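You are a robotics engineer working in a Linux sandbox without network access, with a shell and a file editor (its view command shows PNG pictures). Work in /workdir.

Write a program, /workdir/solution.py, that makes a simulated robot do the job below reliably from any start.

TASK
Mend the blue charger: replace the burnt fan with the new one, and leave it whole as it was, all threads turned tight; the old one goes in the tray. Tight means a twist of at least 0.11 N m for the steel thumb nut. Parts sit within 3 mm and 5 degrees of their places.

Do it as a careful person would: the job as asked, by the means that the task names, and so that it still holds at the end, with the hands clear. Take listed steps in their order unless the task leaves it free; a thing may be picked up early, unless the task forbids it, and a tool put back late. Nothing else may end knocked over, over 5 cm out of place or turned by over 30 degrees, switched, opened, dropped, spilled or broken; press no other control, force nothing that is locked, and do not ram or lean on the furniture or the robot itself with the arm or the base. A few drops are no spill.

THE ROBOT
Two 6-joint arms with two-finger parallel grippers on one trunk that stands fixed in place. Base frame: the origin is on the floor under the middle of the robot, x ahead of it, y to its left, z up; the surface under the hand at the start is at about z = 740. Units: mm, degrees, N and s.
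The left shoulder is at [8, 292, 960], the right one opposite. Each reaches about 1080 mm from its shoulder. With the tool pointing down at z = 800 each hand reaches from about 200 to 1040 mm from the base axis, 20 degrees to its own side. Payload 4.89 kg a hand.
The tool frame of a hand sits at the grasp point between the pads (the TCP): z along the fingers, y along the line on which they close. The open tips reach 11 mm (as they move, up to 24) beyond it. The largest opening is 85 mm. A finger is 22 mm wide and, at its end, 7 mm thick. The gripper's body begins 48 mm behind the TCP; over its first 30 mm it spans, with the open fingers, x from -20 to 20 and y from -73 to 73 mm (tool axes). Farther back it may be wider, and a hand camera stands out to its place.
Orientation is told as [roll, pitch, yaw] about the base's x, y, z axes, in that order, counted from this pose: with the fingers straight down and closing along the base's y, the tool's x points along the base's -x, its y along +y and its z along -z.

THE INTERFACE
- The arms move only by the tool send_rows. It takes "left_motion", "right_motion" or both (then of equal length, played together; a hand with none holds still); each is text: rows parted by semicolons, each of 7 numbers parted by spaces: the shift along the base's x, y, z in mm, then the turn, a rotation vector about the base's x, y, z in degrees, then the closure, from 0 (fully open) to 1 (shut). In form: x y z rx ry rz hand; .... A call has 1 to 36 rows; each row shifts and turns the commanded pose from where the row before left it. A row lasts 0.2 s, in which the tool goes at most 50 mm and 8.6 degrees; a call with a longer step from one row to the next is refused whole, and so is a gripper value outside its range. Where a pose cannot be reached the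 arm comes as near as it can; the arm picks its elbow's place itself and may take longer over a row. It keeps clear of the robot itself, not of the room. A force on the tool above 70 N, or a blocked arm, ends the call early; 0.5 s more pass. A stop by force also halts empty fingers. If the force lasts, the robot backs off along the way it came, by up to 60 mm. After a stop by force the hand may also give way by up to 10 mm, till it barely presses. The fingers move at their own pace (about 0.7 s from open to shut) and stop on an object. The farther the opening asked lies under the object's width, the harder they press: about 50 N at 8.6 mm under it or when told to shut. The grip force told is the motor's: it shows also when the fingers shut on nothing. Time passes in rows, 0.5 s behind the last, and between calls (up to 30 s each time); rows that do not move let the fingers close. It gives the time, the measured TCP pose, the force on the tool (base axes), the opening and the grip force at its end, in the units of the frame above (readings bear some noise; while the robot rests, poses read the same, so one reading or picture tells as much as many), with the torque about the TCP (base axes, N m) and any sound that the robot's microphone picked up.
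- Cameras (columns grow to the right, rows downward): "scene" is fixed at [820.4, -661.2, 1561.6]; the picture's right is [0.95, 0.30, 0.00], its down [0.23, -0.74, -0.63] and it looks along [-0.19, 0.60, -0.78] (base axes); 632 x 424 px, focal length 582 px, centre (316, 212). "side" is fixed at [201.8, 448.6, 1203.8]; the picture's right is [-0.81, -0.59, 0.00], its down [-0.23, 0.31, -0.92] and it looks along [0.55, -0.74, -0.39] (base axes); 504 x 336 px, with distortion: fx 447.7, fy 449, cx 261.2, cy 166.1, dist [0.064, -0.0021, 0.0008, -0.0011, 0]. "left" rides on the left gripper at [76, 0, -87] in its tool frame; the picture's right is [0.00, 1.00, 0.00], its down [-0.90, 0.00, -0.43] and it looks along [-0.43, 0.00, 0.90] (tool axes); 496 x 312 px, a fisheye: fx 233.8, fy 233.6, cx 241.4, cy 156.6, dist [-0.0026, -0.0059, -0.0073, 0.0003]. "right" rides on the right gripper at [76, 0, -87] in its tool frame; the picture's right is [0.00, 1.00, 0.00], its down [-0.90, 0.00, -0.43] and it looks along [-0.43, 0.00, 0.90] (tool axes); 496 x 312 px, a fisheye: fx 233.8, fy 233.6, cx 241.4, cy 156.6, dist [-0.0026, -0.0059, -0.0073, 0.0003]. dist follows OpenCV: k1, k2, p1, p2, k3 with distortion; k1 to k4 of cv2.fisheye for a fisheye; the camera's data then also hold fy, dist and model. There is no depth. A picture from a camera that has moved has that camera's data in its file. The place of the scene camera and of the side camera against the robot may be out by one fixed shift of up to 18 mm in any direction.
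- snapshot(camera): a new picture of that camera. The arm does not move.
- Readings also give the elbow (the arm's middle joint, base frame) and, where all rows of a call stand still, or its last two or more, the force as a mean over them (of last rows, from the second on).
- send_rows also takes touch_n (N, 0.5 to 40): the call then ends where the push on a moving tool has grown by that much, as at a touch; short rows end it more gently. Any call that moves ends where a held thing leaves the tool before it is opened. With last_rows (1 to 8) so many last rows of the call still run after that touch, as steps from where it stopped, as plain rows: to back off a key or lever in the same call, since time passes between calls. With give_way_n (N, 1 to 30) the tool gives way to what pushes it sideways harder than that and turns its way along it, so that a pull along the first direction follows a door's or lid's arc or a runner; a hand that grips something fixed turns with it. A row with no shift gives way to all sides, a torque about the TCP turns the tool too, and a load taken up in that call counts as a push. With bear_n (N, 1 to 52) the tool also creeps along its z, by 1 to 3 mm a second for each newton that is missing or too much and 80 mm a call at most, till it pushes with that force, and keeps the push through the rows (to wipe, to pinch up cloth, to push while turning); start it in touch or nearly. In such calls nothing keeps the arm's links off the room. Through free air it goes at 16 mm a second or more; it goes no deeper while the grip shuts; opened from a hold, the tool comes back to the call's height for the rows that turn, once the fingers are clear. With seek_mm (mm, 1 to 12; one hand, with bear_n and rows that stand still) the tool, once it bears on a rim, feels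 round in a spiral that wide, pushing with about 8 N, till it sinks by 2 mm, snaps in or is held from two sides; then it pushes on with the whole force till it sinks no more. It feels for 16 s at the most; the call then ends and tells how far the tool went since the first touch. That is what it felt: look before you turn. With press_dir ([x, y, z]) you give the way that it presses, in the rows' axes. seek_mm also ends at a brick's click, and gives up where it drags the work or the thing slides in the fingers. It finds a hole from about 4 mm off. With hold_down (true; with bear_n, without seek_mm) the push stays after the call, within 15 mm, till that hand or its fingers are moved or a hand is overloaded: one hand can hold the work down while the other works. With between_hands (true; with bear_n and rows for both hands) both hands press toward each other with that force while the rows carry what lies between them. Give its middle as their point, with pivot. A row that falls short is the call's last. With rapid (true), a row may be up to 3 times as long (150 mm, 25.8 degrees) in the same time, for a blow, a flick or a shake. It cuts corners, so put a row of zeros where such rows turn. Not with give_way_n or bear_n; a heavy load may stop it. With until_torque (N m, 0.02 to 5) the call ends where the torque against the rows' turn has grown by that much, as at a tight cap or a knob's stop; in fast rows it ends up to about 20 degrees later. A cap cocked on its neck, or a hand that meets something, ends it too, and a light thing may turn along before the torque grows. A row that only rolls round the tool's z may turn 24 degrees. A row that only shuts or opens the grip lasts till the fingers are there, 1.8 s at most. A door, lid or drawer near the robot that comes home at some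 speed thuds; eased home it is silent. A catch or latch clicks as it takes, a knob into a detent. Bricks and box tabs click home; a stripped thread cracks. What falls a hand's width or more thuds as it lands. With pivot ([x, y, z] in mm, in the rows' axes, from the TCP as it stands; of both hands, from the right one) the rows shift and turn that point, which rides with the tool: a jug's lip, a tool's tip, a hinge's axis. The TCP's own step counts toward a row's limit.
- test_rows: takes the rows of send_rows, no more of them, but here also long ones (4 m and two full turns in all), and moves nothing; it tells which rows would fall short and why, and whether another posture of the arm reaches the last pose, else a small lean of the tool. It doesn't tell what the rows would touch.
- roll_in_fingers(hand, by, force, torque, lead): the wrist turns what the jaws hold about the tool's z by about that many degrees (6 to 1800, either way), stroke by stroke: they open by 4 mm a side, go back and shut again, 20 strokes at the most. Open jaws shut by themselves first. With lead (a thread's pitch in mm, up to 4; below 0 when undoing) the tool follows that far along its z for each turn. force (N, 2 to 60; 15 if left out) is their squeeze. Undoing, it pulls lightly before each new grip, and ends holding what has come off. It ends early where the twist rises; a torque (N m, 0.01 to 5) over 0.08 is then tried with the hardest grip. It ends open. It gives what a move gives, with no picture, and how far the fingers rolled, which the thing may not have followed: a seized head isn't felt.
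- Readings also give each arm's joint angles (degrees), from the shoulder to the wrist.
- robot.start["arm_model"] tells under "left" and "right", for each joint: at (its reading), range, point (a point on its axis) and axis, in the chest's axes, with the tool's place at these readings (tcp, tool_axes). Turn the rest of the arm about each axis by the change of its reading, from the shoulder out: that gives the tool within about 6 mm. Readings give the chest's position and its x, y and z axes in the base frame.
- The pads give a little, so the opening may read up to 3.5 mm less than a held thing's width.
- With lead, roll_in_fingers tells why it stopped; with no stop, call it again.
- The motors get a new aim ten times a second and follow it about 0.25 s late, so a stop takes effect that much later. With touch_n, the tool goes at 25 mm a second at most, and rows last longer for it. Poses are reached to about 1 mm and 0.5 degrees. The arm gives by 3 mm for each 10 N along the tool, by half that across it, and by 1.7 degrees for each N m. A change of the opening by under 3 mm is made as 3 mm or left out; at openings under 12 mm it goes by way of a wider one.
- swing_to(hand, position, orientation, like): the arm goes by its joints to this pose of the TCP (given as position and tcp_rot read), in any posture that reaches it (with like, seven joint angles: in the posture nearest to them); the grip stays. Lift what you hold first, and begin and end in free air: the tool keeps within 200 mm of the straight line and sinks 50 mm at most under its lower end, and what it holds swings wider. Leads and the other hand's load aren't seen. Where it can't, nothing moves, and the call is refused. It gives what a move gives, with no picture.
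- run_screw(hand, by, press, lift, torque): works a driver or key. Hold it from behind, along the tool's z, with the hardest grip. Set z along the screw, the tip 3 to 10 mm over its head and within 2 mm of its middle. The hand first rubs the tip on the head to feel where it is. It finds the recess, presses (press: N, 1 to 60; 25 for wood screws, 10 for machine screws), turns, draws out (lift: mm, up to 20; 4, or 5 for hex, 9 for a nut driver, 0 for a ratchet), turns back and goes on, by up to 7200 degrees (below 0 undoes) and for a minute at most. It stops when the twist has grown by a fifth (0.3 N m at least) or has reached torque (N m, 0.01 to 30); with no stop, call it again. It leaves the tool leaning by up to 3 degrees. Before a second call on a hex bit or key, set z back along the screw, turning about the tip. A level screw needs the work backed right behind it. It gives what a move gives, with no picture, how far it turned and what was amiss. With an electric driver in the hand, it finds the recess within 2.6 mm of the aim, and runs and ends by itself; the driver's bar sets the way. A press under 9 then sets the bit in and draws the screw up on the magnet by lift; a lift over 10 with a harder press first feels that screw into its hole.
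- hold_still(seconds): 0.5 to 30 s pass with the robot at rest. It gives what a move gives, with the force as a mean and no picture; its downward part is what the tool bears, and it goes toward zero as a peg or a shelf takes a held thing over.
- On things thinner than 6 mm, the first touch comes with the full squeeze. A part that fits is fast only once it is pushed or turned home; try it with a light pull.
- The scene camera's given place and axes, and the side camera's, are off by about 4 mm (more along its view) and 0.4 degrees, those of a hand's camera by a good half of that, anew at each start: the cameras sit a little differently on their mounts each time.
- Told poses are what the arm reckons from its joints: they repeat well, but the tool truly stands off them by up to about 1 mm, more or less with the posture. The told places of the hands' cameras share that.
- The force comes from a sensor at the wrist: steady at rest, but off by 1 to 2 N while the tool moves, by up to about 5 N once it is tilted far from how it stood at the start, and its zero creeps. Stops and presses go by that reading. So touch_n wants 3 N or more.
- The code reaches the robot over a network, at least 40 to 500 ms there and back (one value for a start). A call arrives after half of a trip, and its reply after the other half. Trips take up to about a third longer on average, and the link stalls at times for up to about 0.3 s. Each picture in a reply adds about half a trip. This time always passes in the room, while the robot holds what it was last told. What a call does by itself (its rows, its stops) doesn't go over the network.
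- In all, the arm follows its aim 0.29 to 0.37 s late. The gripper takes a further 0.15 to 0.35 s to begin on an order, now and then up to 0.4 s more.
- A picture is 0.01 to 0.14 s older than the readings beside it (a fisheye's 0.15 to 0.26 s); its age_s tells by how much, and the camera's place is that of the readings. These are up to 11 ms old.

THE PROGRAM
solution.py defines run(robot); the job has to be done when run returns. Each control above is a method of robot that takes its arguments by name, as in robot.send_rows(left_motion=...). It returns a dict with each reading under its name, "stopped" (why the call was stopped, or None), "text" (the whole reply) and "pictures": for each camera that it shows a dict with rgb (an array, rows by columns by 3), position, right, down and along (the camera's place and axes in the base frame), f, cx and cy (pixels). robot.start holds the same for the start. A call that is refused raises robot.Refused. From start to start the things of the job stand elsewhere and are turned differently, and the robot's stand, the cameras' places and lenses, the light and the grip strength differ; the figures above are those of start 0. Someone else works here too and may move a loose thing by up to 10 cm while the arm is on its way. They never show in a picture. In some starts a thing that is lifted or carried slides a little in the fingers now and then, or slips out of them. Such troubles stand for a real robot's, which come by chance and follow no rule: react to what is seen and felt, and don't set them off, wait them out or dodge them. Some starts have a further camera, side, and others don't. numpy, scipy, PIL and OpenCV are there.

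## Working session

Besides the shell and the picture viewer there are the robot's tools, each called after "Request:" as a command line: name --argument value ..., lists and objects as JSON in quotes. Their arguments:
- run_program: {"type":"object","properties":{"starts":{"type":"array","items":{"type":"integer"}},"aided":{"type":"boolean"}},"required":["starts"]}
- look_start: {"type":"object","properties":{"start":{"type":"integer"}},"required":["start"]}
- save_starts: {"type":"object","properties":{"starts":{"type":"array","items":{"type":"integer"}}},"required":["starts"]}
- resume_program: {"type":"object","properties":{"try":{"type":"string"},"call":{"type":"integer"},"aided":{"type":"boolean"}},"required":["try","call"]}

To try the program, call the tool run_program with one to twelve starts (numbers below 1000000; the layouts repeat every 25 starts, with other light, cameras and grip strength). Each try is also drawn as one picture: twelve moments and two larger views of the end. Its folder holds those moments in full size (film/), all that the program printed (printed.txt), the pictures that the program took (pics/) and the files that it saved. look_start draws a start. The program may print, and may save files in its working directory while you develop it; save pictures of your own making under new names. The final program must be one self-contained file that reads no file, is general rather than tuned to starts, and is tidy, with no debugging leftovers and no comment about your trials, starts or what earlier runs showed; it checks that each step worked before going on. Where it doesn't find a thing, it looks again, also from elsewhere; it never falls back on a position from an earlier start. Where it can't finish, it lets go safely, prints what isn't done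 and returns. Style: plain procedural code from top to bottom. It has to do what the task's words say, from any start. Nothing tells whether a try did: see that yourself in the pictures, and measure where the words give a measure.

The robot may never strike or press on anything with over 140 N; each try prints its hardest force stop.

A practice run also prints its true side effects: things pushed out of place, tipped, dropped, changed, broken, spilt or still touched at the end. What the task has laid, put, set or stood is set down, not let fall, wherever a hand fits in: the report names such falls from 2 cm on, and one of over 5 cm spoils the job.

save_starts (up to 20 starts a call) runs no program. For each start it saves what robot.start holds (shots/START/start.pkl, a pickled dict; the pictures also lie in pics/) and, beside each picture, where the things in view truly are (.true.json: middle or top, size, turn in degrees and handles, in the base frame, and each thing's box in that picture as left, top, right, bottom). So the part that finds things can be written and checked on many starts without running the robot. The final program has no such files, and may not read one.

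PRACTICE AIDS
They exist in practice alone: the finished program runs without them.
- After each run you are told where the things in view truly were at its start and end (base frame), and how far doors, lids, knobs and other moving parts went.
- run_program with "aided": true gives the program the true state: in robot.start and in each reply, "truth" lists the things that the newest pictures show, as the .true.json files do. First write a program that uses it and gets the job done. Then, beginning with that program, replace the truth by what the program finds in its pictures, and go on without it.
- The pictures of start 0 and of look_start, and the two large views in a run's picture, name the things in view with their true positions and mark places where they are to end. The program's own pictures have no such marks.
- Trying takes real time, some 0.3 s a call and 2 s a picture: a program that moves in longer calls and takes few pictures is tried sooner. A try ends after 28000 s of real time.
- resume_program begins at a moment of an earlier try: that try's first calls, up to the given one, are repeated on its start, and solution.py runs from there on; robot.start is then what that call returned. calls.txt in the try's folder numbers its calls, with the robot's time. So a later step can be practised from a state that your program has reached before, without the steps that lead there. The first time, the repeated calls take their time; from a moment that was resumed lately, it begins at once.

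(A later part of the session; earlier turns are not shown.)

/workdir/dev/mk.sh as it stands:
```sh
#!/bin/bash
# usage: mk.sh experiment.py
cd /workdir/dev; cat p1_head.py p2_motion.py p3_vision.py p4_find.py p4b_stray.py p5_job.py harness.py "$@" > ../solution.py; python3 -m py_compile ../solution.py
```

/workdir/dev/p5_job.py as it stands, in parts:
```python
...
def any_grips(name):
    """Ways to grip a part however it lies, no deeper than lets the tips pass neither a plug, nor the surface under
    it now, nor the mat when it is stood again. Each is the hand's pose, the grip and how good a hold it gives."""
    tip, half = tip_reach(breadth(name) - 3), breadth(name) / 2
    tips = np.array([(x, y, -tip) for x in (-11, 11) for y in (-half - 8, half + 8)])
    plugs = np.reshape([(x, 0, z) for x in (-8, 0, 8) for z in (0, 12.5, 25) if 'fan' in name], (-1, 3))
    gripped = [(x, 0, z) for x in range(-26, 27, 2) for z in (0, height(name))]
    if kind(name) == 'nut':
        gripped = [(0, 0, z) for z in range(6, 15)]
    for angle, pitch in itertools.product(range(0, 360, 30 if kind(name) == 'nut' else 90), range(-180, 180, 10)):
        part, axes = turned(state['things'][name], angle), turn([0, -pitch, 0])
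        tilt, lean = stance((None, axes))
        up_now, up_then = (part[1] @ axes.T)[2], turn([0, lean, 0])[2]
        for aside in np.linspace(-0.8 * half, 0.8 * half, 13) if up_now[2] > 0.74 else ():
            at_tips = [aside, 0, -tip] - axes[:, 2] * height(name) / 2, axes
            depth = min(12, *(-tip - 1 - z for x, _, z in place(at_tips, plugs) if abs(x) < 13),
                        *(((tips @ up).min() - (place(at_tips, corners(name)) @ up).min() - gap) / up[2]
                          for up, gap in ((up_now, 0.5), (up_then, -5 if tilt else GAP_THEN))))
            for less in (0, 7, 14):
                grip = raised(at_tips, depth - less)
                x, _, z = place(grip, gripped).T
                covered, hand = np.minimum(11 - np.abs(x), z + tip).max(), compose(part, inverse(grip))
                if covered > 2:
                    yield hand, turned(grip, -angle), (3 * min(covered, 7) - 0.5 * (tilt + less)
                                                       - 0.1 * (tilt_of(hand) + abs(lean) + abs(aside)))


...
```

```bash
cd /workdir/dev; sed -i '/^GAP_THEN = -1$/d; s/-5 if tilt else GAP_THEN/-5 if tilt else -1/' p5_job.py; grep -n "else -1" p5_job.py; ./mk.sh; cat p3_vision.py
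```

```text
221:                          for up, gap in ((up_now, 0.5), (up_then, -5 if tilt else -1))))

# ---------------------------------------------------------------- cameras

def mounted(picture, mount):
    """The camera of a picture, put right by the mount's error (shift, turn; camera axes)."""
    axes = Rotation.from_matrix(np.array([picture['right'], picture['down'], picture['along']]).T).as_matrix()
    return {'pose': (np.array(picture['position']) + axes @ mount[:3], axes @ turn(mount[3:])),
            'focal': np.array([picture['f'], picture.get('fy', picture['f'])]),
            'centre': np.array([picture['cx'], picture['cy']]),
            'fisheye': picture.get('model') == 'fisheye',
            'dist': np.array(picture.get('dist', np.zeros(5)), float)}


def make_view(picture, tool, width, mount):
    """A picture with its camera, the hand's pose and the channels that edges are sought in."""
    view = mounted(picture, mount)
    rgb = picture['rgb'].astype(np.float32)
    smooth = cv2.GaussianBlur(rgb, (0, 0), 0.6)
    grey = smooth.mean(2)
    view.update(picture=picture, tool=tool, width=width, rgb=rgb, soft=cv2.GaussianBlur(rgb, (0, 0), 1.1), boxes=[],
                channels=np.dstack([grey, smooth[..., 2] - smooth[..., 0]]))
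    return view


def look(robot):
    picture = robot.snapshot(camera='right')['pictures']['right']
    hand = state['hand']
    view = make_view(picture, (hand[0], hand[1] @ TOOL_DOWN), state['width'], state['mount'])
    if state['held']:
        low, high = BOXES[kind(state['held'])]
        view['boxes'].append((compose(hand, state['grip']), np.subtract(low, (4, 1, 5)), np.add(high, (4, 1, 1))))
    return view


def project(view, points):
    q = local(view['pose'], points)
    k = view['dist']
    if view['fisheye']:
        r = np.hypot(q[..., 0], q[..., 1]) + 1e-9
        t = np.arctan2(r, q[..., 2])
        s = t * t
        scale = np.where(t < 1.4, t * (1 + s * (k[0] + s * (k[1] + s * (k[2] + s * k[3])))), 9.0) / r
        uv = q[..., :2] * scale[..., None]
    else:
        uv = q[..., :2] / np.maximum(q[..., 2:], 1.0)
        u, v = uv[..., 0], uv[..., 1]
        s = np.minimum(u * u + v * v, 3.0)
        radial = 1 + s * (k[0] + s * (k[1] + s * k[4]))
        uv = np.stack([u * radial + 2 * k[2] * u * v + k[3] * (s + 2 * u * u),
                       v * radial + k[2] * (s + 2 * v * v) + 2 * k[3] * u * v], -1)
    return uv * view['focal'] + view['centre']


def sight_lines(view, pixels):
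    """The directions in which the hand's fisheye sees these pixels."""
    flat = (pixels - view['centre']) / view['focal']
    bent = angle = np.linalg.norm(flat, axis=1, keepdims=True) + 1e-9
    for _ in range(4):
        angle = bent / np.polyval(np.r_[view['dist'][3::-1], 1], angle ** 2)
    return np.hstack([flat / bent * np.sin(angle), np.cos(angle)]) @ view['pose'][1].T


def sample(image, uv):
    uv = uv.astype(np.float32)
    return cv2.remap(image, uv[..., 0], uv[..., 1], cv2.INTER_CUBIC, borderMode=cv2.BORDER_REPLICATE)


def behind_box(view, points, pose, low, high):
    """Which points a box (corners low and high in the frame of pose) hides from the camera."""
    eye = local(pose, view['pose'][0])
    ray = local(pose, points) - eye
    ray = np.where(np.abs(ray) < 1e-9, 1e-9, ray)
    a, b = (np.array(low) - eye) / ray, (np.array(high) - eye) / ray
    enter, leave = np.minimum(a, b).max(-1), np.maximum(a, b).min(-1)
    return (enter < leave) & (enter < 1) & (leave > 0)


def visible(view, points, boxes=()):
    """Which points lie in the picture, with neither the gripper nor one of the boxes before them."""
    uv = project(view, points)
    rows, cols = view['rgb'].shape[:2]
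    seen = (uv[..., 0] > 4) & (uv[..., 0] < cols - 5) & (uv[..., 1] > 4) & (uv[..., 1] < rows - 5)
    seen &= np.linalg.norm((uv - view['centre']) / view['focal'], axis=-1) < 1.0
    gap, tip = view['width'] / 2 - 0.5, tip_reach(view['width']) + 2
    hand = [((-13, gap, -50), (13, gap + 12, tip)), ((-21, gap + 3, -70), (21, 82, tip - 30))]
    hand += [((a[0], -b[1], a[2]), (b[0], -a[1], b[2])) for a, b in hand] + [((-21, -82, -90), (21, 82, -47))]
    for box in [(view['tool'], low, high) for low, high in hand] + view['boxes'] + list(boxes):
        seen &= ~behind_box(view, points, *box)
    return seen


def plane_grid(pose, half, step):
    """Points of a square patch of a pose's xy plane; x runs along the columns, y along the rows."""
    ticks = np.arange(-half, half + step / 2, step)
    x, y = np.meshgrid(ticks, ticks)
    return place(pose, np.stack([x, y, np.zeros_like(x)], -1))


# ---------------------------------------------------------------- edge models
# A row of a model is one point of an edge: place (3), normal in the part's plane (2), how the
# picture changes along that normal, and when the edge counts.

BRIGHTER, DARKER, LESS_BLUE, BLUER, ANY_CHANGE = range(5)
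ALWAYS, WALL_HIDDEN, WALL_SHOWN = range(3)


def ring(x, y, z, radius, change, when=ALWAYS, count=None):
    a = np.linspace(0, 2 * math.pi, count or max(14, int(3.5 * radius)), endpoint=False) + 0.1
    return np.array([[x + radius * c, y + radius * s, z, c, s, change, when] for c, s in zip(np.cos(a), np.sin(a))])


def frame(x0, x1, y0, y1, z, change, when=ALWAYS, corner=3.0):
    rows = []
    for x in np.arange(x0 + corner, x1 - corner + 0.01, 2.0):
        rows += [[x, y0, z, 0, -1, change, when], [x, y1, z, 0, 1, change, when]]
    for y in np.arange(y0 + corner, y1 - corner + 0.01, 2.0):
        rows += [[x0, y, z, -1, 0, change, when], [x1, y, z, 1, 0, change, when]]
    return np.array(rows)


def corner_holes(z, signs=((1, 1), (-1, -1), (1, -1), (-1, 1))):
    return np.vstack([ring(25 * x, 25 * y, z, 2.05, BRIGHTER, count=20) for x, y in signs])


def grille(z):
    """The bars and rings of the guard, lighter than what lies behind them."""
    rows = np.vstack([ring(0, 0, z, r + 1.15 * side, DARKER if side > 0 else BRIGHTER) for r in (11, 17, 23) for side in (-1, 1)])
    rows = rows[np.abs(rows[:, :2]).min(1) > 2.5]
    bars = []
    for along in (-26, -20, -14, -8, 8, 14, 20, 26):
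        for side in (-1, 1):
            bars += [[along, 1.15 * side, z, 0, side, DARKER, ALWAYS], [1.15 * side, along, z, side, 0, DARKER, ALWAYS]]
    return np.vstack([rows, bars])


def square(z, change):
    return frame(-30, 30, -30, 30, z, change, WALL_HIDDEN, 5)


FREE_CORNERS = ((1, -1), (-1, 1))
CASE = frame(-87.7, 87.7, -54.0, 54.0, -4, LESS_BLUE, WALL_HIDDEN, 7)
LABEL = frame(-81.3, -40.6, -18.3, 18.3, -0.4, BLUER)
HUB = ring(0, 0, 23.6, 11.25, LESS_BLUE)
BORE = ring(0, 0, 14, 2.25, BRIGHTER, count=20)
HELD_MODELS = {
    'cover': corner_holes(18.5),
    'guard': corner_holes(8.5),
    'filter': corner_holes(10),
    'new fan': np.vstack([corner_holes(25), HUB]),
    'old fan': corner_holes(25),
    'nut': BORE,
}
LOOSE_MODELS = {
    'charger': np.vstack([CASE, LABEL]),
    'tray': np.vstack([frame(-52, 52, -60, 60, 24, BLUER, WALL_HIDDEN, 8), frame(-52, 52, -60, 60, 0, BLUER, WALL_SHOWN, 8)]),
    'cover': np.vstack([HELD_MODELS['cover'], square(18, ANY_CHANGE)]),
    'guard': np.vstack([HELD_MODELS['guard'], square(8, ANY_CHANGE)]),
    'filter': np.vstack([HELD_MODELS['filter'], square(10, ANY_CHANGE)]),
    'new fan': np.vstack([HELD_MODELS['new fan'], square(25, ANY_CHANGE)]),
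    'old fan': np.vstack([HELD_MODELS['old fan'], square(25, ANY_CHANGE)]),
    'nut': np.vstack([BORE, ring(0, 0, 14, 7.8, ANY_CHANGE, WALL_HIDDEN)]),
}
STACK_MODELS = {
    None: ring(0, 0, 0.2, 26.7, BLUER),
    'old fan': np.vstack([corner_holes(25, FREE_CORNERS), square(25, BLUER)[::3]]),
    'new fan': np.vstack([corner_holes(25, FREE_CORNERS), HUB]),
    'filter': np.vstack([corner_holes(35, FREE_CORNERS), square(35, DARKER)[::3]]),
    'guard': np.vstack([corner_holes(43.5, FREE_CORNERS), grille(43.3)]),
}
STACK_MODELS['cover'] = STACK_MODELS['guard']
SQUARE_FACE = np.vstack([corner_holes(0), frame(-30, 30, -30, 30, 0, ANY_CHANGE, corner=5)[::2],
                         ring(0, 0, 0, 26.7, ANY_CHANGE, count=40)])
NUT_SIDE = np.vstack([frame(-1, 7, -7.9, 7.9, 8, ANY_CHANGE, corner=1), frame(-7, -1, -4, 4, 8, ANY_CHANGE, corner=1)])
# A nut upright, on its head and on its side: its edges, the yaws to try, and its pose in the model's frame.
NUT_STANCES = (
    (np.vstack([BORE, ring(0, 0, 14, 7.8, ANY_CHANGE, WALL_HIDDEN, 60)]), 0, flat_pose(0, 0, 0, 0)),
    (np.vstack([BORE, ring(0, 0, 8, 7.8, ANY_CHANGE, WALL_HIDDEN, 60)]), 0, pitched(flat_pose(0, 0, 14, 0), 180)),
    (NUT_SIDE[(NUT_SIDE[:, 0] != -1) | (np.abs(NUT_SIDE[:, 1]) > 5)], range(-180, 180, 6), pitched(flat_pose(-7, 0, 8, 0), 90)),
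)


def in_sight(view, model, pose, boxes=()):
    """The rows of a model whose edges can be seen at this pose."""
    points = place(pose, model[:, :3])
    normals = model[:, 3:5] @ pose[1][:, :2].T
    facing = np.sum((view['pose'][0] - points) * normals, 1)
    use = visible(view, points + 1.5 * normals, boxes) & visible(view, points - 1.5 * normals, boxes)
    return model[use & np.choose(model[:, 6].astype(int), [True, facing < 0, facing > 0])]


def changes(kinds, step):
    """Steps in the picture's channels, each read as the kind of change that its edge should show."""
    grey, blue = step[..., 0], step[..., 1]
    return np.choose(kinds.astype(int), [grey, -grey, -blue, blue, np.hypot(grey, blue)])


def best_match(views, model, pose, ranges, boxes=()):
    """Try a grid of poses round this one: ranges gives the shifts along its axes and the turns about them.

    Gives the pose at which the model's edges show best in the views, and how well, up to 1."""
    grid = np.stack(np.meshgrid(*ranges), -1).reshape(-1, 6).astype(float)
    turns, scores = turn(grid[:, 3:]), []
    for view in views:
        rows = in_sight(view, model, pose, boxes)
        if len(rows) < 12:
            continue
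        sides = []
        for side in (-1.2, 1.2):
            points = rows[:, :3] + side * np.pad(rows[:, 3:5], ((0, 0), (0, 1)))
            points = np.einsum('gij,pj->gpi', turns, points) + grid[:, None, :3]
            sides.append(sample(view['channels'], project(view, place(pose, points))))
        level = (sides[0][..., 0] + sides[1][..., 0]) / 2 + 10
        scores.append(np.tanh(changes(rows[:, 5], sides[1] - sides[0]) / (0.25 * level)).mean(1))
    if not scores:
        return pose, 0.0
    scores = np.mean(scores, 0)
    best = (scores - 0.002 * np.linalg.norm(grid / np.maximum(1, np.abs(grid).max(0) / 12), axis=1)).argmax()
    return compose(pose, (grid[best, :3], turns[best])), float(scores[best])


def match_edges(view, model, pose, reach, boxes=()):
    """Seek each model point's edge in the picture, within reach pixels along its normal.

    Gives the rows of the model that are in sight, their pixels, the normals there and the edges' strengths."""
    model = in_sight(view, model, pose, boxes)
    points, normals = place(pose, model[:, :3]), model[:, 3:5] @ pose[1][:, :2].T
    if not len(model):
        return model, np.zeros((0, 2)), np.zeros((0, 2)), np.zeros(0)
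    uv = project(view, points)
    across = (project(view, points + 0.2 * np.cross(pose[1][:, 2], normals)) - uv)[:, ::-1] * [1, -1]
    across *= np.sign(np.sum(across * (project(view, points + 0.2 * normals) - uv), 1))[:, None]
    across /= np.linalg.norm(across, axis=1, keepdims=True) + 1e-12
    steps = np.arange(-reach - 0.75, reach + 0.76, 0.25)
    profile = sample(view['channels'], uv[:, None] + steps[None, :, None] * across[:, None])
    response, steps = changes(model[:, 5:6], profile[:, 4:] - profile[:, :-4]), steps[2:-2]
    peak = (response[:, 1:-1] >= response[:, :-2]) & (response[:, 1:-1] >= response[:, 2:])
    score = np.where(peak, response[:, 1:-1] * (1 - 0.4 * (steps[1:-1] / reach) ** 2), 0)
    best, rows = score.argmax(1) + 1, np.arange(len(model))
    before, top, after = (response[rows, best + k] for k in (-1, 0, 1))
    shift = steps[best] + 0.25 * np.clip(0.5 * (after - before) / (2 * top - before - after + 1e-6), -1, 1)
    return model, uv + shift[:, None] * across, across, np.where(score.max(1) > 0, top, 0)


def misses(view, pose, matches):
    """How far, in pixels, the model's points lie from the edges matched to them."""
    model, pixels, across, _ = matches
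    return np.sum((project(view, place(pose, model[:, :3])) - pixels) * across, 1)


def fit_edges(view, model, pose, spread, boxes=(), reaches=(3, 2, 2)):
    """Fit a pose to the picture. spread tells how far it may be off along and about its own axes.

    Gives the pose and the share of the points in sight that found their edge."""
    def changed(by):
        return compose(pose, (by[:3], turn(by[3:])))

    spread = np.maximum(np.array(spread, float), 1e-3)
    change = np.zeros(6)
    for reach in reaches:
        matches = match_edges(view, model, changed(change), reach, boxes)
        if len(matches[0]) < 12:
            return pose, 0.0
        trust = np.clip(matches[3] / 8, 0, 1) ** 2
        for width in (reach, 0.6 * reach, 0.45 * reach):
            miss = misses(view, changed(change), matches)
            slopes = np.column_stack([(misses(view, changed(change + 0.01 * e), matches) - miss) / 0.01 for e in np.eye(6)])
            weight = trust * np.clip(1 - (miss / (1.5 * width)) ** 2, 0, 1) ** 2 / 0.4 ** 2
            normal = slopes.T @ (weight[:, None] * slopes) + np.diag(spread ** -2)
            change -= np.linalg.solve(normal, slopes.T @ (weight * miss) + change / spread ** 2)
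    good = (np.abs(misses(view, changed(change), matches)) < 0.8) & (matches[3] > 2)
    return changed(change), float(good.mean())
```

```bash
cd /workdir/dev; cat p4_find.py; cat sumrun.sh
```

```text
# ---------------------------------------------------------------- colours
# How a thing looks from above: a patch of some colour on a ground of another, the patch's half sizes
# and its height in the thing's frame, and the yaws to try. The new fan is known by its hub.

LOOKS = {
    'charger': ('blue', 'mat', (88, 54), 0, range(0, 180, 5)),
    'tray': ('yellow', 'mat', (52, 60), 13, range(0, 180, 5)),
    'new fan': ('azure', 'black', (10, 10), 24, [0]),
    'old fan': ('brown', 'mat', (30, 30), 20, range(0, 90, 6)),
}


def tones(rgb):
    """Lightness, coolness and greenness, on a scale where the light's colour only adds a constant."""
    red, green, blue = np.moveaxis(np.log(np.maximum(rgb, 0) + 4), -1, 0)
    return np.stack([green, blue - red, green - (red + blue) / 2], -1)


def ramp(value, low, high):
    return np.clip((value - low) / (high - low), 0, 1)


def colours(view, points):
    """How much each point of a grid looks like each colour, judged against the mat's."""
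    light, cool, green = np.moveaxis(tones(sample(view['soft'], project(view, points))) - state['mat'], -1, 0)
    lit = ramp(light, -1.5, -1.1)
    tan = ramp(np.hypot(cool, 2 * green), 0.26, 0.16)
    return {'mat': tan * lit,
            'bare mat': tan * ramp(light, -0.9, -0.6),
            'blue': ramp(cool, 0.55, 0.8) * ramp(light, -2.0, -1.6),
            'yellow': ramp(cool, -0.4, -0.7) * ramp(green, 0.15, 0.3),
            'azure': ramp(cool, 0.85, 1.1) * ramp(green, -0.08, -0.02) * lit,
            'black': 1 - lit,
            'brown': ramp(light, -0.5, -0.9) * ramp(cool, 0.4, 0.2)}


def area_grid(z):
    return plane_grid(flat_pose(*AREA_MIDDLE, z, 0), AREA_HALF, CELL)


def learn_mat(views):
    """The mat's colour is the commonest one in the middle of the work area."""
    points = plane_grid(flat_pose(*AREA_MIDDLE, MAT_Z, 0), 170, 4)
    seen = np.vstack([tones(sample(view['soft'], project(view, points)))[visible(view, points)] for view in views])
    seen = seen[(seen[:, 0] > math.log(45)) & (seen[:, 1] > -1) & (seen[:, 1] < 0.3)]
    if len(seen) < 200:
        raise Failed('the mat is not to be seen')
    tone = np.median(seen, 0)
    for width in (0.2, 0.12, 0.08):
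        tone = np.median(seen[np.abs(seen[:, 1] - tone[1]) < width], 0)
    state['mat'] = tone


def before_board(points):
    """How far points lie before the foot of the board."""
    return state['foot'][0] + state['foot'][1] * points[..., 1] - points[..., 0]


def map_mat(views):
    """Note where the mat is bare, where things can stand on it, and the foot of the board behind it."""
    points = area_grid(MAT_Z)
    like = np.max([colours(view, points)['bare mat'] * visible(view, points) for view in views], 0)
    patches = cv2.morphologyEx((like > 0.8).astype(np.uint8), cv2.MORPH_OPEN, np.ones((7, 7), np.uint8))
    _, labels, sizes, middles = cv2.connectedComponentsWithStats(patches, connectivity=4)
    off_middle = np.linalg.norm(middles * CELL - AREA_HALF, axis=1)
    bare = (patches > 0) & ((sizes[:, cv2.CC_STAT_AREA] > 1500) & (off_middle < 250))[labels]
    if not bare.any():
        raise Failed('the mat is not to be seen')
    rows = bare.any(1)
    x, y = np.where(bare, points[..., 0], 0).max(1)[rows], points[rows, 0, 1]
    state['foot'] = least_squares(lambda line: line[0] + line[1] * y - x, [np.median(x), 0], loss='cauchy', f_scale=6).x
    whole = cv2.fillConvexPoly(np.zeros_like(patches), cv2.convexHull(cv2.findNonZero(bare.astype(np.uint8))), 1)
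    state.update(bare=bare, area=(cv2.dilate(whole, np.ones((25, 25), np.uint8)) > 0) & (before_board(points) > 0))


def loose_parts():
    """The parts that are known to stand on the mat or in the tray, with their poses."""
    return {name: pose for name, pose in state['things'].items() if name not in ('charger', 'tray', *state['astray'])}


def search(view, name):
    """The place in a view that looks most like this thing standing on the mat: its pose and a score."""
    colour, ground, half, top, yaws = LOOKS[name]
    z = MAT_Z - BOXES[name][0][2]
    points = area_grid(z + top)
    found, seen = colours(view, points), visible(view, points)
    like, like_ground = ((found[key] * seen).astype(np.float32) for key in (colour, ground))
    for other, pose in loose_parts().items():
        if name == 'old fan' != other:
            like *= outside(other, pose, points) > 5
    best = None, 0.0
    for yaw in yaws:
        patch = plane_grid(flat_pose(0, 0, 0, -yaw), CELL * math.ceil(np.linalg.norm(np.add(half, 16)) / CELL), CELL)
        beyond = (np.abs(patch[..., :2]) - half).max(-1)
        inside = ramp(beyond, CELL / 2, -CELL / 2)
        around = ramp(beyond, 16, 16 - CELL) - inside
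        inside, around = inside / inside.sum(), around / around.sum()
        stands_out, on_ground = (cv2.filter2D(image, -1, zone, borderType=cv2.BORDER_CONSTANT)
                                 for image, zone in ((like, inside - around), (like_ground, around)))
        scores = stands_out * (0.3 + 0.7 * on_ground) * state['area']
        cell = np.unravel_index(scores.argmax(), scores.shape)
        if scores[cell] > best[1]:
            best = flat_pose(*points[cell][:2], z, yaw), float(scores[cell])
    return best


# ---------------------------------------------------------------- room for the hand

def stack_boxes(charger):
    """Boxes round what sits on the studs."""
    boxes = [(charger, (-31, -31, 0), (31, 31, SEAT_Z[name] + height(name) - DECK_Z - 1)) for name in state['stack'][-1:]]
    return boxes + [(charger, np.r_[STUDS[nut], 43] - (8, 8, 0), np.r_[STUDS[nut], 56] + (8, 8, 0)) for nut in state['nuts']]


def clearance(hand, opening, spared=None):
    """The least distance from the fingers, the hand, its camera and the wrist to the board and the things."""
    side, tip = opening / 2, tip_reach(opening)
    outline = [(11, side, -tip), (11, side + 8, -tip), (12, side + 12, 5), (15, side + 27, 30), (20, 73, 48), (20, 35, 48)]
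    outline = [(a * x, b * y, z) for x, y, z in outline for a in (-1, 0, 1) for b in (-1, 1)]
    outline += [(x, y, 62) for x in (-55, -80, -105) for y in (-28, 0, 28)]
    points = place(hand, outline + [(0, 0, z) for z in (110, 175, HAND_LENGTH)])
    inward = (state['shoulder'] - points[-1]) * (1, 1, 0)
    points = np.vstack([points, points[-1] + 100 * inward / np.linalg.norm(inward)])
    radii = np.r_[np.zeros(len(outline)), 48, 55, 70, 70]
    gaps = [(points[:, 2] - MAT_Z + BOARD_SLOPE * before_board(points)) / math.hypot(1, BOARD_SLOPE)]
    boxes = [(pose, *box) for name, pose in state['things'].items() if name != spared
             for box in (TRAY_WALLS if name == 'tray' else [BOXES[kind(name)]])]
    if 'charger' in state['things'] and spared != 'charger':
        charger = state['things']['charger']
        boxes += stack_boxes(charger) + [(charger, np.r_[stud, 0] - 5, np.r_[stud, 48] + 5) for stud in STUDS.values()]
    for pose, low, high in boxes:
        inside = local(pose, points)
        beyond = np.maximum(low - inside, inside - high)
        gaps.append(np.linalg.norm(np.maximum(beyond, 0), axis=1) + np.minimum(beyond.max(1), 0))
    return float(np.min(gaps - radii))


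def merit(hand, opening, spared=None):
    """How well a pose suits the hand: room round it, easy reach, little turning, the wrist off its limits."""
    reached = within_reach(hand)
    wrist, room = wrist_angle(reached), clearance(reached, opening, spared)
    return (min(room, 25) + 12 * min(room, 0) - 0.3 * max(0, stretch(hand) - ARM_LENGTH)
            - 0.02 * abs(wrist - state['wrist']) - 100 * (abs(wrist) > WRIST_LIMIT + 5))


# ---------------------------------------------------------------- finding things

LOOKOUTS = ((635, -120), (835, -120), (700, -280), (700, 60), (850, -280), (850, 60), (560, -200), (560, 0))
SHIFTS = np.arange(-9, 9.1, 1.5)


def measure(view, name, guess):
    """The pose of a thing that stands near the guessed one, or None if it does not show there."""
    model = LOOSE_MODELS[kind(name)]
    boxes = stack_boxes(guess) if name == 'charger' else []
    twists = 0 if kind(name) == 'nut' else range(-45, 45, 3) if 'fan' in name else np.arange(-6, 6.1, 1.5)
    ranges = [SHIFTS, SHIFTS, 0, 0, 0, twists]
    pose, score = best_match([view], model, guess, ranges, boxes)
    if name == 'tray':
        pose, score = max((pose, score), best_match([view], model, turned(guess, 90), ranges), key=lambda match: match[1])
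    if name == 'charger' and len(in_sight(view, LABEL, pose, boxes)) > 30:
        if best_match([view], LABEL, pose, [SHIFTS[4:-4], SHIFTS[4:-4], 0, 0, 0, 0], boxes)[1] < 0.55:
            pose, score = best_match([view], model, turned(guess, 180), ranges, boxes)
    pose, share = fit_edges(view, model, pose, [2, 2, 0, 0, 0, 0 if kind(name) == 'nut' else 2], boxes)
    log('measure', name, pose, score, share)
    return pose if score > 0.68 and share > 0.3 else None


def viewpoint(name, yaw=None):
    """A pose of the hand that puts its camera over a thing."""
    pose = state['things'][name]

    def facing(angle):
        middle, beyond = pose[0], CAMERA_OFFSET - 25
        if name == 'charger':
            middle, beyond = place(pose, [-25 - 15 * math.cos(math.radians(angle - yaw_of(pose))), 0, 0]), CAMERA_OFFSET
        return flat_pose(*(middle + about_z(angle) @ [beyond, 0, 0])[:2], VIEW_Z, angle)

    if yaw is not None:
        return facing(yaw)
    return max((facing(yaw_of(pose) + angle) for angle in range(0, 360, 90)), key=lambda hand: merit(hand, FULLY_OPEN))


def confirm(robot, name, yaw):
    """Look at a thing from above, and follow it up if it stands elsewhere. Gives the last view, or None."""
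    for _ in range(4):
        guess = state['things'][name]
        travel(robot, viewpoint(name, yaw))
        view = look(robot)
        pose = measure(view, name, guess)
        if pose is None:
            pose, score = search(view, name)
            log('search', name, pose, score)
            if score < 0.15:
                return None
        elif apart(pose, guess) < 12 and abs(wrap(yaw_of(pose) - yaw_of(guess))) < 20:
            state['things'][name] = pose
            return view
        state['things'][name] = pose
    return None


def find(robot, name, yaw=None):
    """Find a thing: where it was last seen, else from one lookout after another. Gives a close view of it."""
    known = dict(state['things'])
    view = name in known and confirm(robot, name, yaw)
    for spot in LOOKOUTS:
        if view:
            break
        travel(robot, flat_pose(*spot, LOOKOUT_Z, 0))
        pose, score = search(look(robot), name)
        log('lookout', name, pose, score)
        if score > 0.2:
            state['things'][name] = pose
            view = confirm(robot, name, yaw)
    if not view:
        state['things'] = known
        raise Missing('the %s is not to be found' % name)
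    return view


def find_fan(robot, name):
    """Find a loose fan, and turn its pose so that x points to the plug that stands out on one side."""
    view = find(robot, name)
    for angle in (180, 90, 180, None):
        sides = [turned(state['things'][name], quarter) for quarter in (0, 90, 180, 270)]
        contrast = []
        for side in sides:
            plug, left, right = (tones(sample(view['soft'], project(view, plane_grid(
                compose(side, flat_pose(36.5, y, 8, 0)), 1.5, 1)))).mean((0, 1)) * (0.5, 1, 2) for y in (0, 13, -13))
            contrast.append(min(np.linalg.norm(plug - left), np.linalg.norm(plug - right)))
        log('plug', np.array(contrast))
        second, first = np.sort(contrast)[-2:]
        if first > max(0.15, 2.5 * second):
            state['things'][name] = sides[np.argmax(contrast)]
            return
        if angle:
            view = find(robot, name, yaw_of(state['hand']) + angle)
    raise Failed('the plug of the %s is not to be seen' % name)


def fit_stack(view, top):
    """The charger's pose by its label and by this topmost part of its stack, and how well that part shows."""
    charger = state['things']['charger']
    nuts = stack_boxes(charger)[len(state['stack'][-1:]):]
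    charger, _ = fit_edges(view, np.vstack([LABEL, STACK_MODELS[top]]), charger, [1.5, 1.5, 0, 0, 0, 1], nuts)
    _, score = best_match([view], STACK_MODELS[top], charger, [[-0.5, 0, 0.5], [-0.5, 0, 0.5], 0, 0, 0, 0], nuts)
    log('stack', top, charger, score)
    return charger, score


def find_studs(robot, yaw):
    """Find the charger as finely as its studs need it, with the hand at this yaw. Gives the view."""
    view = find(robot, 'charger', yaw)
    charger, score = fit_stack(view, state['stack'][-1] if state['stack'] else None)
    if score < 0.5:
        raise Failed('the top of the charger does not look as it should')
    state['things']['charger'] = charger
    return view


def survey(robot):
    """Get to know the mat, and roughly where the charger, the tray and the new fan stand."""
    views = []
    for spot in LOOKOUTS[:2]:
        travel(robot, flat_pose(*spot, LOOKOUT_Z, 0))
        views.append(look(robot))
    learn_mat(views)
    map_mat(views)
    for name in ('charger', 'tray', 'new fan'):
        pose, score = max((search(view, name) for view in views), key=lambda found: found[1])
        log('survey', name, pose, score)
        if score > 0.3:
            state['things'][name] = pose
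        else:
            find(robot, name)


def fit_mount(views, charger):
    """The camera's mounting error and the charger's pose that best explain several views of it.

    The guard may sit a little off, and the arm may stand a little off its told pose in each view."""
    model = np.vstack([LABEL, STACK_MODELS['guard']])
    matches = []
    for view in views:
        pose, _ = fit_edges(view, LOOSE_MODELS['charger'], charger, [5, 5, 0, 0, 0, 3], stack_boxes(charger), (8, 5, 3))
        pose, _ = fit_edges(view, model, pose, [2, 2, 3, 0.3, 0.3, 1], stack_boxes(pose))
        matches.append(match_edges(view, model, pose, 2, stack_boxes(pose)))
    spread = np.r_[2.5, 2.5, 4, 0.25, 0.25, 0.25, 50, 50, 50, 0.3, 0.3, 0.4, [0.3, 0.3, 0.3, 0.03, 0.03, 0.08] * len(views)]

    def shifted(pose, by):
        return nudged(pose, np.r_[by[:2], 0, 0, 0, by[2]])

    def pixels_off(x):
        case = shifted(charger, x[6:9])
        guard = shifted(case, x[9:12])
        parts = []
        for view, match, off in zip(views, matches, x[12:].reshape(-1, 6)):
            camera = mounted(view['picture'], x[:6])
            miss = np.where(match[0][:, 2] > 20, misses(camera, nudged(guard, off), match), misses(camera, nudged(case, off), match))
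            parts.append(miss * np.clip(match[3] / 8, 0, 1))
        return np.concatenate(parts)

    x = least_squares(lambda x: np.r_[np.arcsinh(pixels_off(x) / 0.5), x / spread], np.zeros(len(spread)), max_nfev=12).x
    log('fit', np.abs(x[12:].reshape(-1, 6)).max(0), math.sqrt(np.mean(pixels_off(x) ** 2)))
    agreed = math.sqrt(np.mean(pixels_off(x) ** 2)) < 0.8 and np.abs(x / spread).max() < 6
    return x[:6], shifted(charger, x[6:9]), agreed


def calibrate(robot):
    """Find how the camera sits on the hand, from pictures of the charger taken with the wrist turned."""
    for _ in range(3):
        find(robot, 'charger')
        charger, views = state['things']['charger'], []
        side = math.copysign(120, state['wrist'])
        for wrist, high in ((side, False), (side, True), (0, True), (0, False), (-side, False), (-side, True)):
            over = with_wrist(flat_pose(*charger[0][:2], 955 if high else 900, 0), wrist)
            go(robot, compose(over, flat_pose(0, 55 if high else -35, 0, 0)))
            views.append(look(robot))
        for _ in range(2):
            mount, charger, agreed = fit_mount(views, charger)
            views = [make_view(view['picture'], view['tool'], view['width'], mount) for view in views]
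        log('mount', mount, charger, agreed)
        if agreed:
            state['mount'], state['things']['charger'] = mount, charger
            return
    raise Failed('the pictures of the charger do not agree')

#!/bin/bash
# usage: sumrun.sh 034 : mishaps, seeks, sounds and slides of a run
for d in /workdir/runs/$1_start*; do echo "== $(basename $d) $(tail -1 $d/log.txt | cut -c1-60)"; grep -E 'Mishap|Stopped|!!|located|fetch|firm False|tighten False|lookout| search ' $d/log.txt | cut -c1-${2:-130};
grep -E ' grip (old fan|new fan|cover|guard|filter|nut)' $d/log.txt | sed -E 's/.*grip ([a-z 12]+) \(([^ ]+) [^ ]+ ([^ ]+) .*\) ([^ ]+) .*/\1 \2 \3 \4/' | awk '{z=$(NF-1); n=($1=="nut")?25.5:(($2=="fan")?22:19); if (-z>n+2.2 || $NF>1) printf "slid[%s] ", $0} END {print ""}' | grep slid; done
```

```bash
cd /workdir/dev; cat p4b_stray.py; cat t60.py
```

```text
# ---------------------------------------------------------------- finding what has fallen or been pushed

def circle_round(robot, spot, radius, z):
    """Pictures of a spot from all sides, taken higher up where the hand needs the room."""
    set_fingers(robot, FULLY_OPEN)
    views = []
    for wrist in math.copysign(1, state['wrist']) * np.arange(157.5, -160, -45):
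        hand = compose(with_wrist(flat_pose(*spot[:2], z, 0), wrist), flat_pose(-radius, 0, 0, 0))
        while clearance(within_reach(hand), FULLY_OPEN) < 22:
            hand = raised(hand, 10)
        if stretch(within_reach(hand)) <= ARM_LENGTH:
            (go if views else travel)(robot, hand)
            views.append(look(robot))
    return views


def dark_spots(view):
    """The directions in which a view shows small dark spots."""
    light = cv2.GaussianBlur(np.log(view['rgb'].mean(2) + 30), (0, 0), 0.9)
    rims = [cv2.circle(np.zeros((9, 9), np.uint8), (4, 4), radius, 1) for radius in (3, 4)]
    depth = np.max([cv2.erode(light, rim) for rim in rims], 0) - light
    middles = []
    for row, col in zip(*np.nonzero((depth == cv2.dilate(depth, np.ones((5, 5)))) & (depth > 0.035))):
        patch = cv2.getRectSubPix(light, (7, 7), (float(col), float(row)))
        weight = np.maximum(0, light[row, col] + 0.7 * depth[row, col] - patch)
        middles.append([col, row] + np.array([weight.sum(0), weight.sum(1)]) @ np.arange(-3, 4) / weight.sum())
    lines = sight_lines(view, np.reshape(middles, (-1, 2)))
    return lines[visible(view, view['pose'][0] + 150 * lines)]


def spots_in_space(a, b):
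    """The points over the table at which two views both show a dark spot."""
    lines_a, lines_b = dark_spots(a)[:, None], dark_spots(b)[None]
    base, normal = b['pose'][0] - a['pose'][0], np.cross(lines_a, lines_b)
    size = np.sum(normal ** 2, -1) + 1e-9
    far = np.sum(np.cross(base, lines_b) * normal, -1) / size
    points = a['pose'][0] + far[..., None] * lines_a + normal * (normal @ base / size / 2)[..., None]
    meet = (np.abs(normal @ base) < 1.3 * np.sqrt(size)) & (far > 50) & (far < 400)
    return points[meet & (points[..., 2] > MAT_Z - 4) & (points[..., 2] < STUD_Z + 40)]


def square_faces(a, b):
    """Poses of faces whose corner holes two views may show: three holes, or the upper two of a plate on edge."""
    points = spots_in_space(a, b)
    gaps = np.linalg.norm(points[:, None] - points, axis=-1)
    side, diagonal, high = np.abs(gaps - 50) < 2, np.abs(gaps - 70.7) < 2, np.abs(points[:, 2] - MAT_Z - 55) < 2.5
    holes = [points[[i, k, j]] for i, j in np.argwhere(np.triu(diagonal)) for k in np.flatnonzero(side[i] & side[j])]
    holes += [(points[i], points[k], points[k] - (0, 0, 50)) for i, k in np.argwhere(np.triu(side) & high & high[:, None])]
    for first, corner, last in holes:
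        normal = np.cross(first - corner, last - corner)
        normal *= np.sign(normal @ (a['pose'][0] - corner)) / 50
        yield (first + last) / 2, Rotation.align_vectors([normal, first - corner], [[0, 0, 50], [50, 0, 0]])[0].as_matrix()


def facing_views(views, face):
    return [view for view in views if local(face, view['pose'][0])[2] > 0.35 * math.dist(face[0], view['pose'][0])]


def tone_at(views, face, quarter):
    """A face's colour against the mat's, at these points of one quarter of it and at their mirror images."""
    points = place(face, [[(a * x, b * y, 0) for x, y in quarter for a in (-1, 1) for b in (-1, 1)]])
    seen = np.vstack([tones(sample(view['soft'], project(view, points)))[visible(view, points)] for view in views])
    return np.median(seen, 0) - state['mat'] if len(seen) else np.zeros(3)


def square_part(views, face):
    """Which part a face with corner holes belongs to, if any, and whether it is that part's top."""
    light, cool, _ = tone_at(views, face, ((27, 19), (19, 27), (20.5, 23.5), (23.5, 20.5)))
    bars = grille(0)
    flush, deep = (np.mean([abs(best_match([view], bars, face, [0, 0, z, 0, 0, 0])[1]) for view in views]) for z in (0, -7.5))
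    bars[:, 5] = ANY_CHANGE
    if max(flush, deep) > 0.15 and light > -0.8:
        return 'guard', flush > deep
    if light < -0.48:
        return ('old fan', True) if cool < 0.08 else ('new fan', tone_at(views, face, [(3, 3)])[1] > 0.9)
    return 'filter' if best_match(views, bars, face, [0] * 6)[1] < 0.3 else None, True


def squares_in(views):
    """The poses of the fans, the guard and the filter, as far as the views show them, however they lie."""
    faces = [best_match(pair, SQUARE_FACE, face, [0] * 6) for pair in zip(views, views[1:] + views[:1])
             for face in square_faces(*pair) if len(facing_views(views, face)) > 1 and before_board(face[0]) > 0]
    found, near = {}, (-0.8, 0, 0.8)
    for face, score in sorted(faces, key=lambda match: -match[1]):
        on_edge = abs(face[0][2] - MAT_Z - 30) < 3 and abs(tilt_of(face) - 90) < 3
        if score > (0.42 if on_edge else 0.66):
            facing = facing_views(views, face)
            face, _ = best_match(facing, SQUARE_FACE, face, [near, near, near, 0, 0, 0])
            face, score = best_match(facing, SQUARE_FACE, face, [0, 0, near, (-2, 0, 2), (-2, 0, 2), 0])
            name, is_top = square_part(facing, face)
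            log('face', face, tilt_of(face), score, name, is_top)
            if name and score > 0.45:
                found.setdefault(name, compose(face, flat_pose(0, 0, -height(name), 0)) if is_top else pitched(face, 180))
    return found


def charger_boxes():
    charger = state['things']['charger']
    return [(charger, BOXES['charger'][0], np.subtract(BOXES['charger'][1], 1))] + stack_boxes(charger)


def on_ground(points):
    """The points under or over these at which a small thing would lie."""
    points, things = points.copy(), state['things']
    points[..., 2] = MAT_Z
    tops = [('tray', things['tray'], TRAY_Z), ('charger', things['charger'], DECK_Z)]
    for name, pose, top in tops + [(name, things['charger'], SEAT_Z[name] + height(name)) for name in state['stack']]:
        points[outside(name, pose, points) < 0, 2] = top
    return points


def specks(views, points):
    """How much the views show, on each of these points, something of a nut's size that is unlike all round it."""
    points, rays = points + (0, 0, 8), ring(0, 0, 0, 1, ANY_CHANGE, count=8)[:, :2]
    total = count = 0
    for view in views:
        uv, image = project(view, points), (tones(view['soft']) * (0.6, 1, 2)).astype(np.float32)
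        scale = view['focal'][0] / np.linalg.norm(points - view['pose'][0], axis=-1, keepdims=True)
        inner, outer = (np.array([sample(image, uv + radius * scale * ray) for ray in rays]) for radius in (4.5, 13))
        stands_out, clutter = (np.tanh(np.linalg.norm(steps, axis=-1) / 0.15).mean(0)
                               for steps in (inner - outer, (outer - np.roll(outer, 1, 0)) / 2))
        seen = visible(view, points, charger_boxes())
        total, count = total + (stands_out - clutter) * seen, count + seen
    return total / np.maximum(count, 3)


def likely_nuts(views, last_seen, passed):
    """Up to three places where the views may show a stray nut: no known thing, and none of the places passed."""
    points = on_ground(area_grid(MAT_Z))
    off_mat = CELL * cv2.distanceTransform((~state['area']).astype(np.uint8), cv2.DIST_L2, 5)
    from_last = np.linalg.norm(points - last_seen, axis=-1)
    scores = specks(views, points) - 0.09 * (points[..., 2] == MAT_Z) - off_mat / 1000 - from_last / 4000
    scores[before_board(points) < 0] = 0
    for name, pose in [*loose_parts().items(), *((nut, seat(nut)) for nut in state['nuts'])]:
        scores[outside(name, pose, points) < 8] = 0
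    for _ in range(3):
        for spot in passed:
            scores[np.linalg.norm((points - spot)[..., :2], axis=-1) < 15] = 0
        log('speck', points.reshape(-1, 3)[scores.argmax()], float(scores.max()))
        if scores.max() < 0.3:
            return
        passed.append(points.reshape(-1, 3)[scores.argmax()])
        yield passed[-1]


def nut_at(robot, spot):
    """The pose of a nut at this spot, upright or not, from a close look all round it. None if there is no nut."""
    views, guess, near = circle_round(robot, spot, 0, spot[2] + 88), flat_pose(*spot, 0), range(-6, 7)
    log('close', float(np.max(specks(views, plane_grid(guess, 7.5, CELL)))))
    if np.max(specks(views, plane_grid(guess, 7.5, CELL))) < 0.37:
        return None
    stands = best_match(views, BORE, guess, [near, near, (-2, 0), 0, 0, 0], charger_boxes())[1] > 0.88
    found = [(*best_match(views, model, guess, [near, near, 0, 0, 0, yaws], charger_boxes()), stance)
             for model, yaws, stance in (NUT_STANCES[:2] if stands else NUT_STANCES[2:])]
    log('nut stances', *[each for match in found for each in match[:2]])
    pose, _, stance = max(found, key=lambda match: match[1])
    return compose(pose, stance)


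def locate(robot):
    """Find a stray part, round where it was lost or else all over the mat. Of several, gives the highest."""
    lost, charger = sorted(state['astray']), state['things']['charger']
    last_seen, passed = state['things'][lost[0]][0], [place(charger, SOCKET)]
    spots = [(last_seen, 0), (last_seen, 60), (charger[0], 0)]
    for spot, wider in spots + [(spot, wider) for wider in (0, 60) for spot in LOOKOUTS]:
        if lost[0] in STUDS:
            views = circle_round(robot, spot, wider, VIEW_Z)
            pose = next(filter(None, (nut_at(robot, speck) for speck in likely_nuts(views, last_seen, passed))), None)
            found = {lost[0]: pose} if pose else {}
        else:
            found = squares_in(circle_round(robot, spot, 90 + wider, TRAVEL_Z))
        found = {name: nearest_quarter(pose, state['things'][name]) for name, pose in found.items() if name in lost}
        log('located', *[each for name, pose in found.items() for each in (name, pose, tilt_of(pose))])
        if found:
            state['things'].update(found)
            return max(found, key=lambda name: place(found[name], corners(name))[:, 2].max())
    raise Missing('the %s is not to be found' % ' or the '.join(lost))
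from lib import *
import re,sys
def cases():
    out=[]
    for run,s in [(42,411),(42,404),(41,402),(41,417)]:
        for l in open('/workdir/runs/%03d_start%d/log.txt'%(run,s)):
            if 'nut stances' in l and l.count('(')==1:
                n=int(l.split()[2][1:]); m=re.search(r'\(([-\d.]+) ([-\d.]+) ([-\d.]+) \| ([-\d.]+)\) ([\d.]+)',l)
                out.append((run,s,n,flat_pose(*map(float,m.groups()[:4])),float(m[5])))
    return out
def ortho(v,c,z,half=16,step=0.25):
    g=plane_grid(flat_pose(c[0],c[1],z,0),half,step)
    return sample(v['rgb'],project(v,g))
if __name__=='__main__':
  ims=[]
  for run,s,n,p,sc in cases():
    vs=[restore(pic(run,s,k)) for k in range(n-7,n+1)]
    im=np.mean([ortho(v,p[0],p[0][2]+9) for v in vs],0)
    im=np.ascontiguousarray((255*(np.clip(im,0,255)[...,::-1]/255)**0.9).astype(np.uint8))
    for q in place(p,NUT_STANCES[2][0][:,:3]): cv2.circle(im,tuple(int(x) for x in (q-p[0])[:2]*4+64),1,(0,0,255),-1)
    cv2.putText(im,'%d:%d %.2f'%(s,n,sc),(2,12),0,0.4,(255,0,0),1); ims.append(im)
  sheet(ims,10)
```

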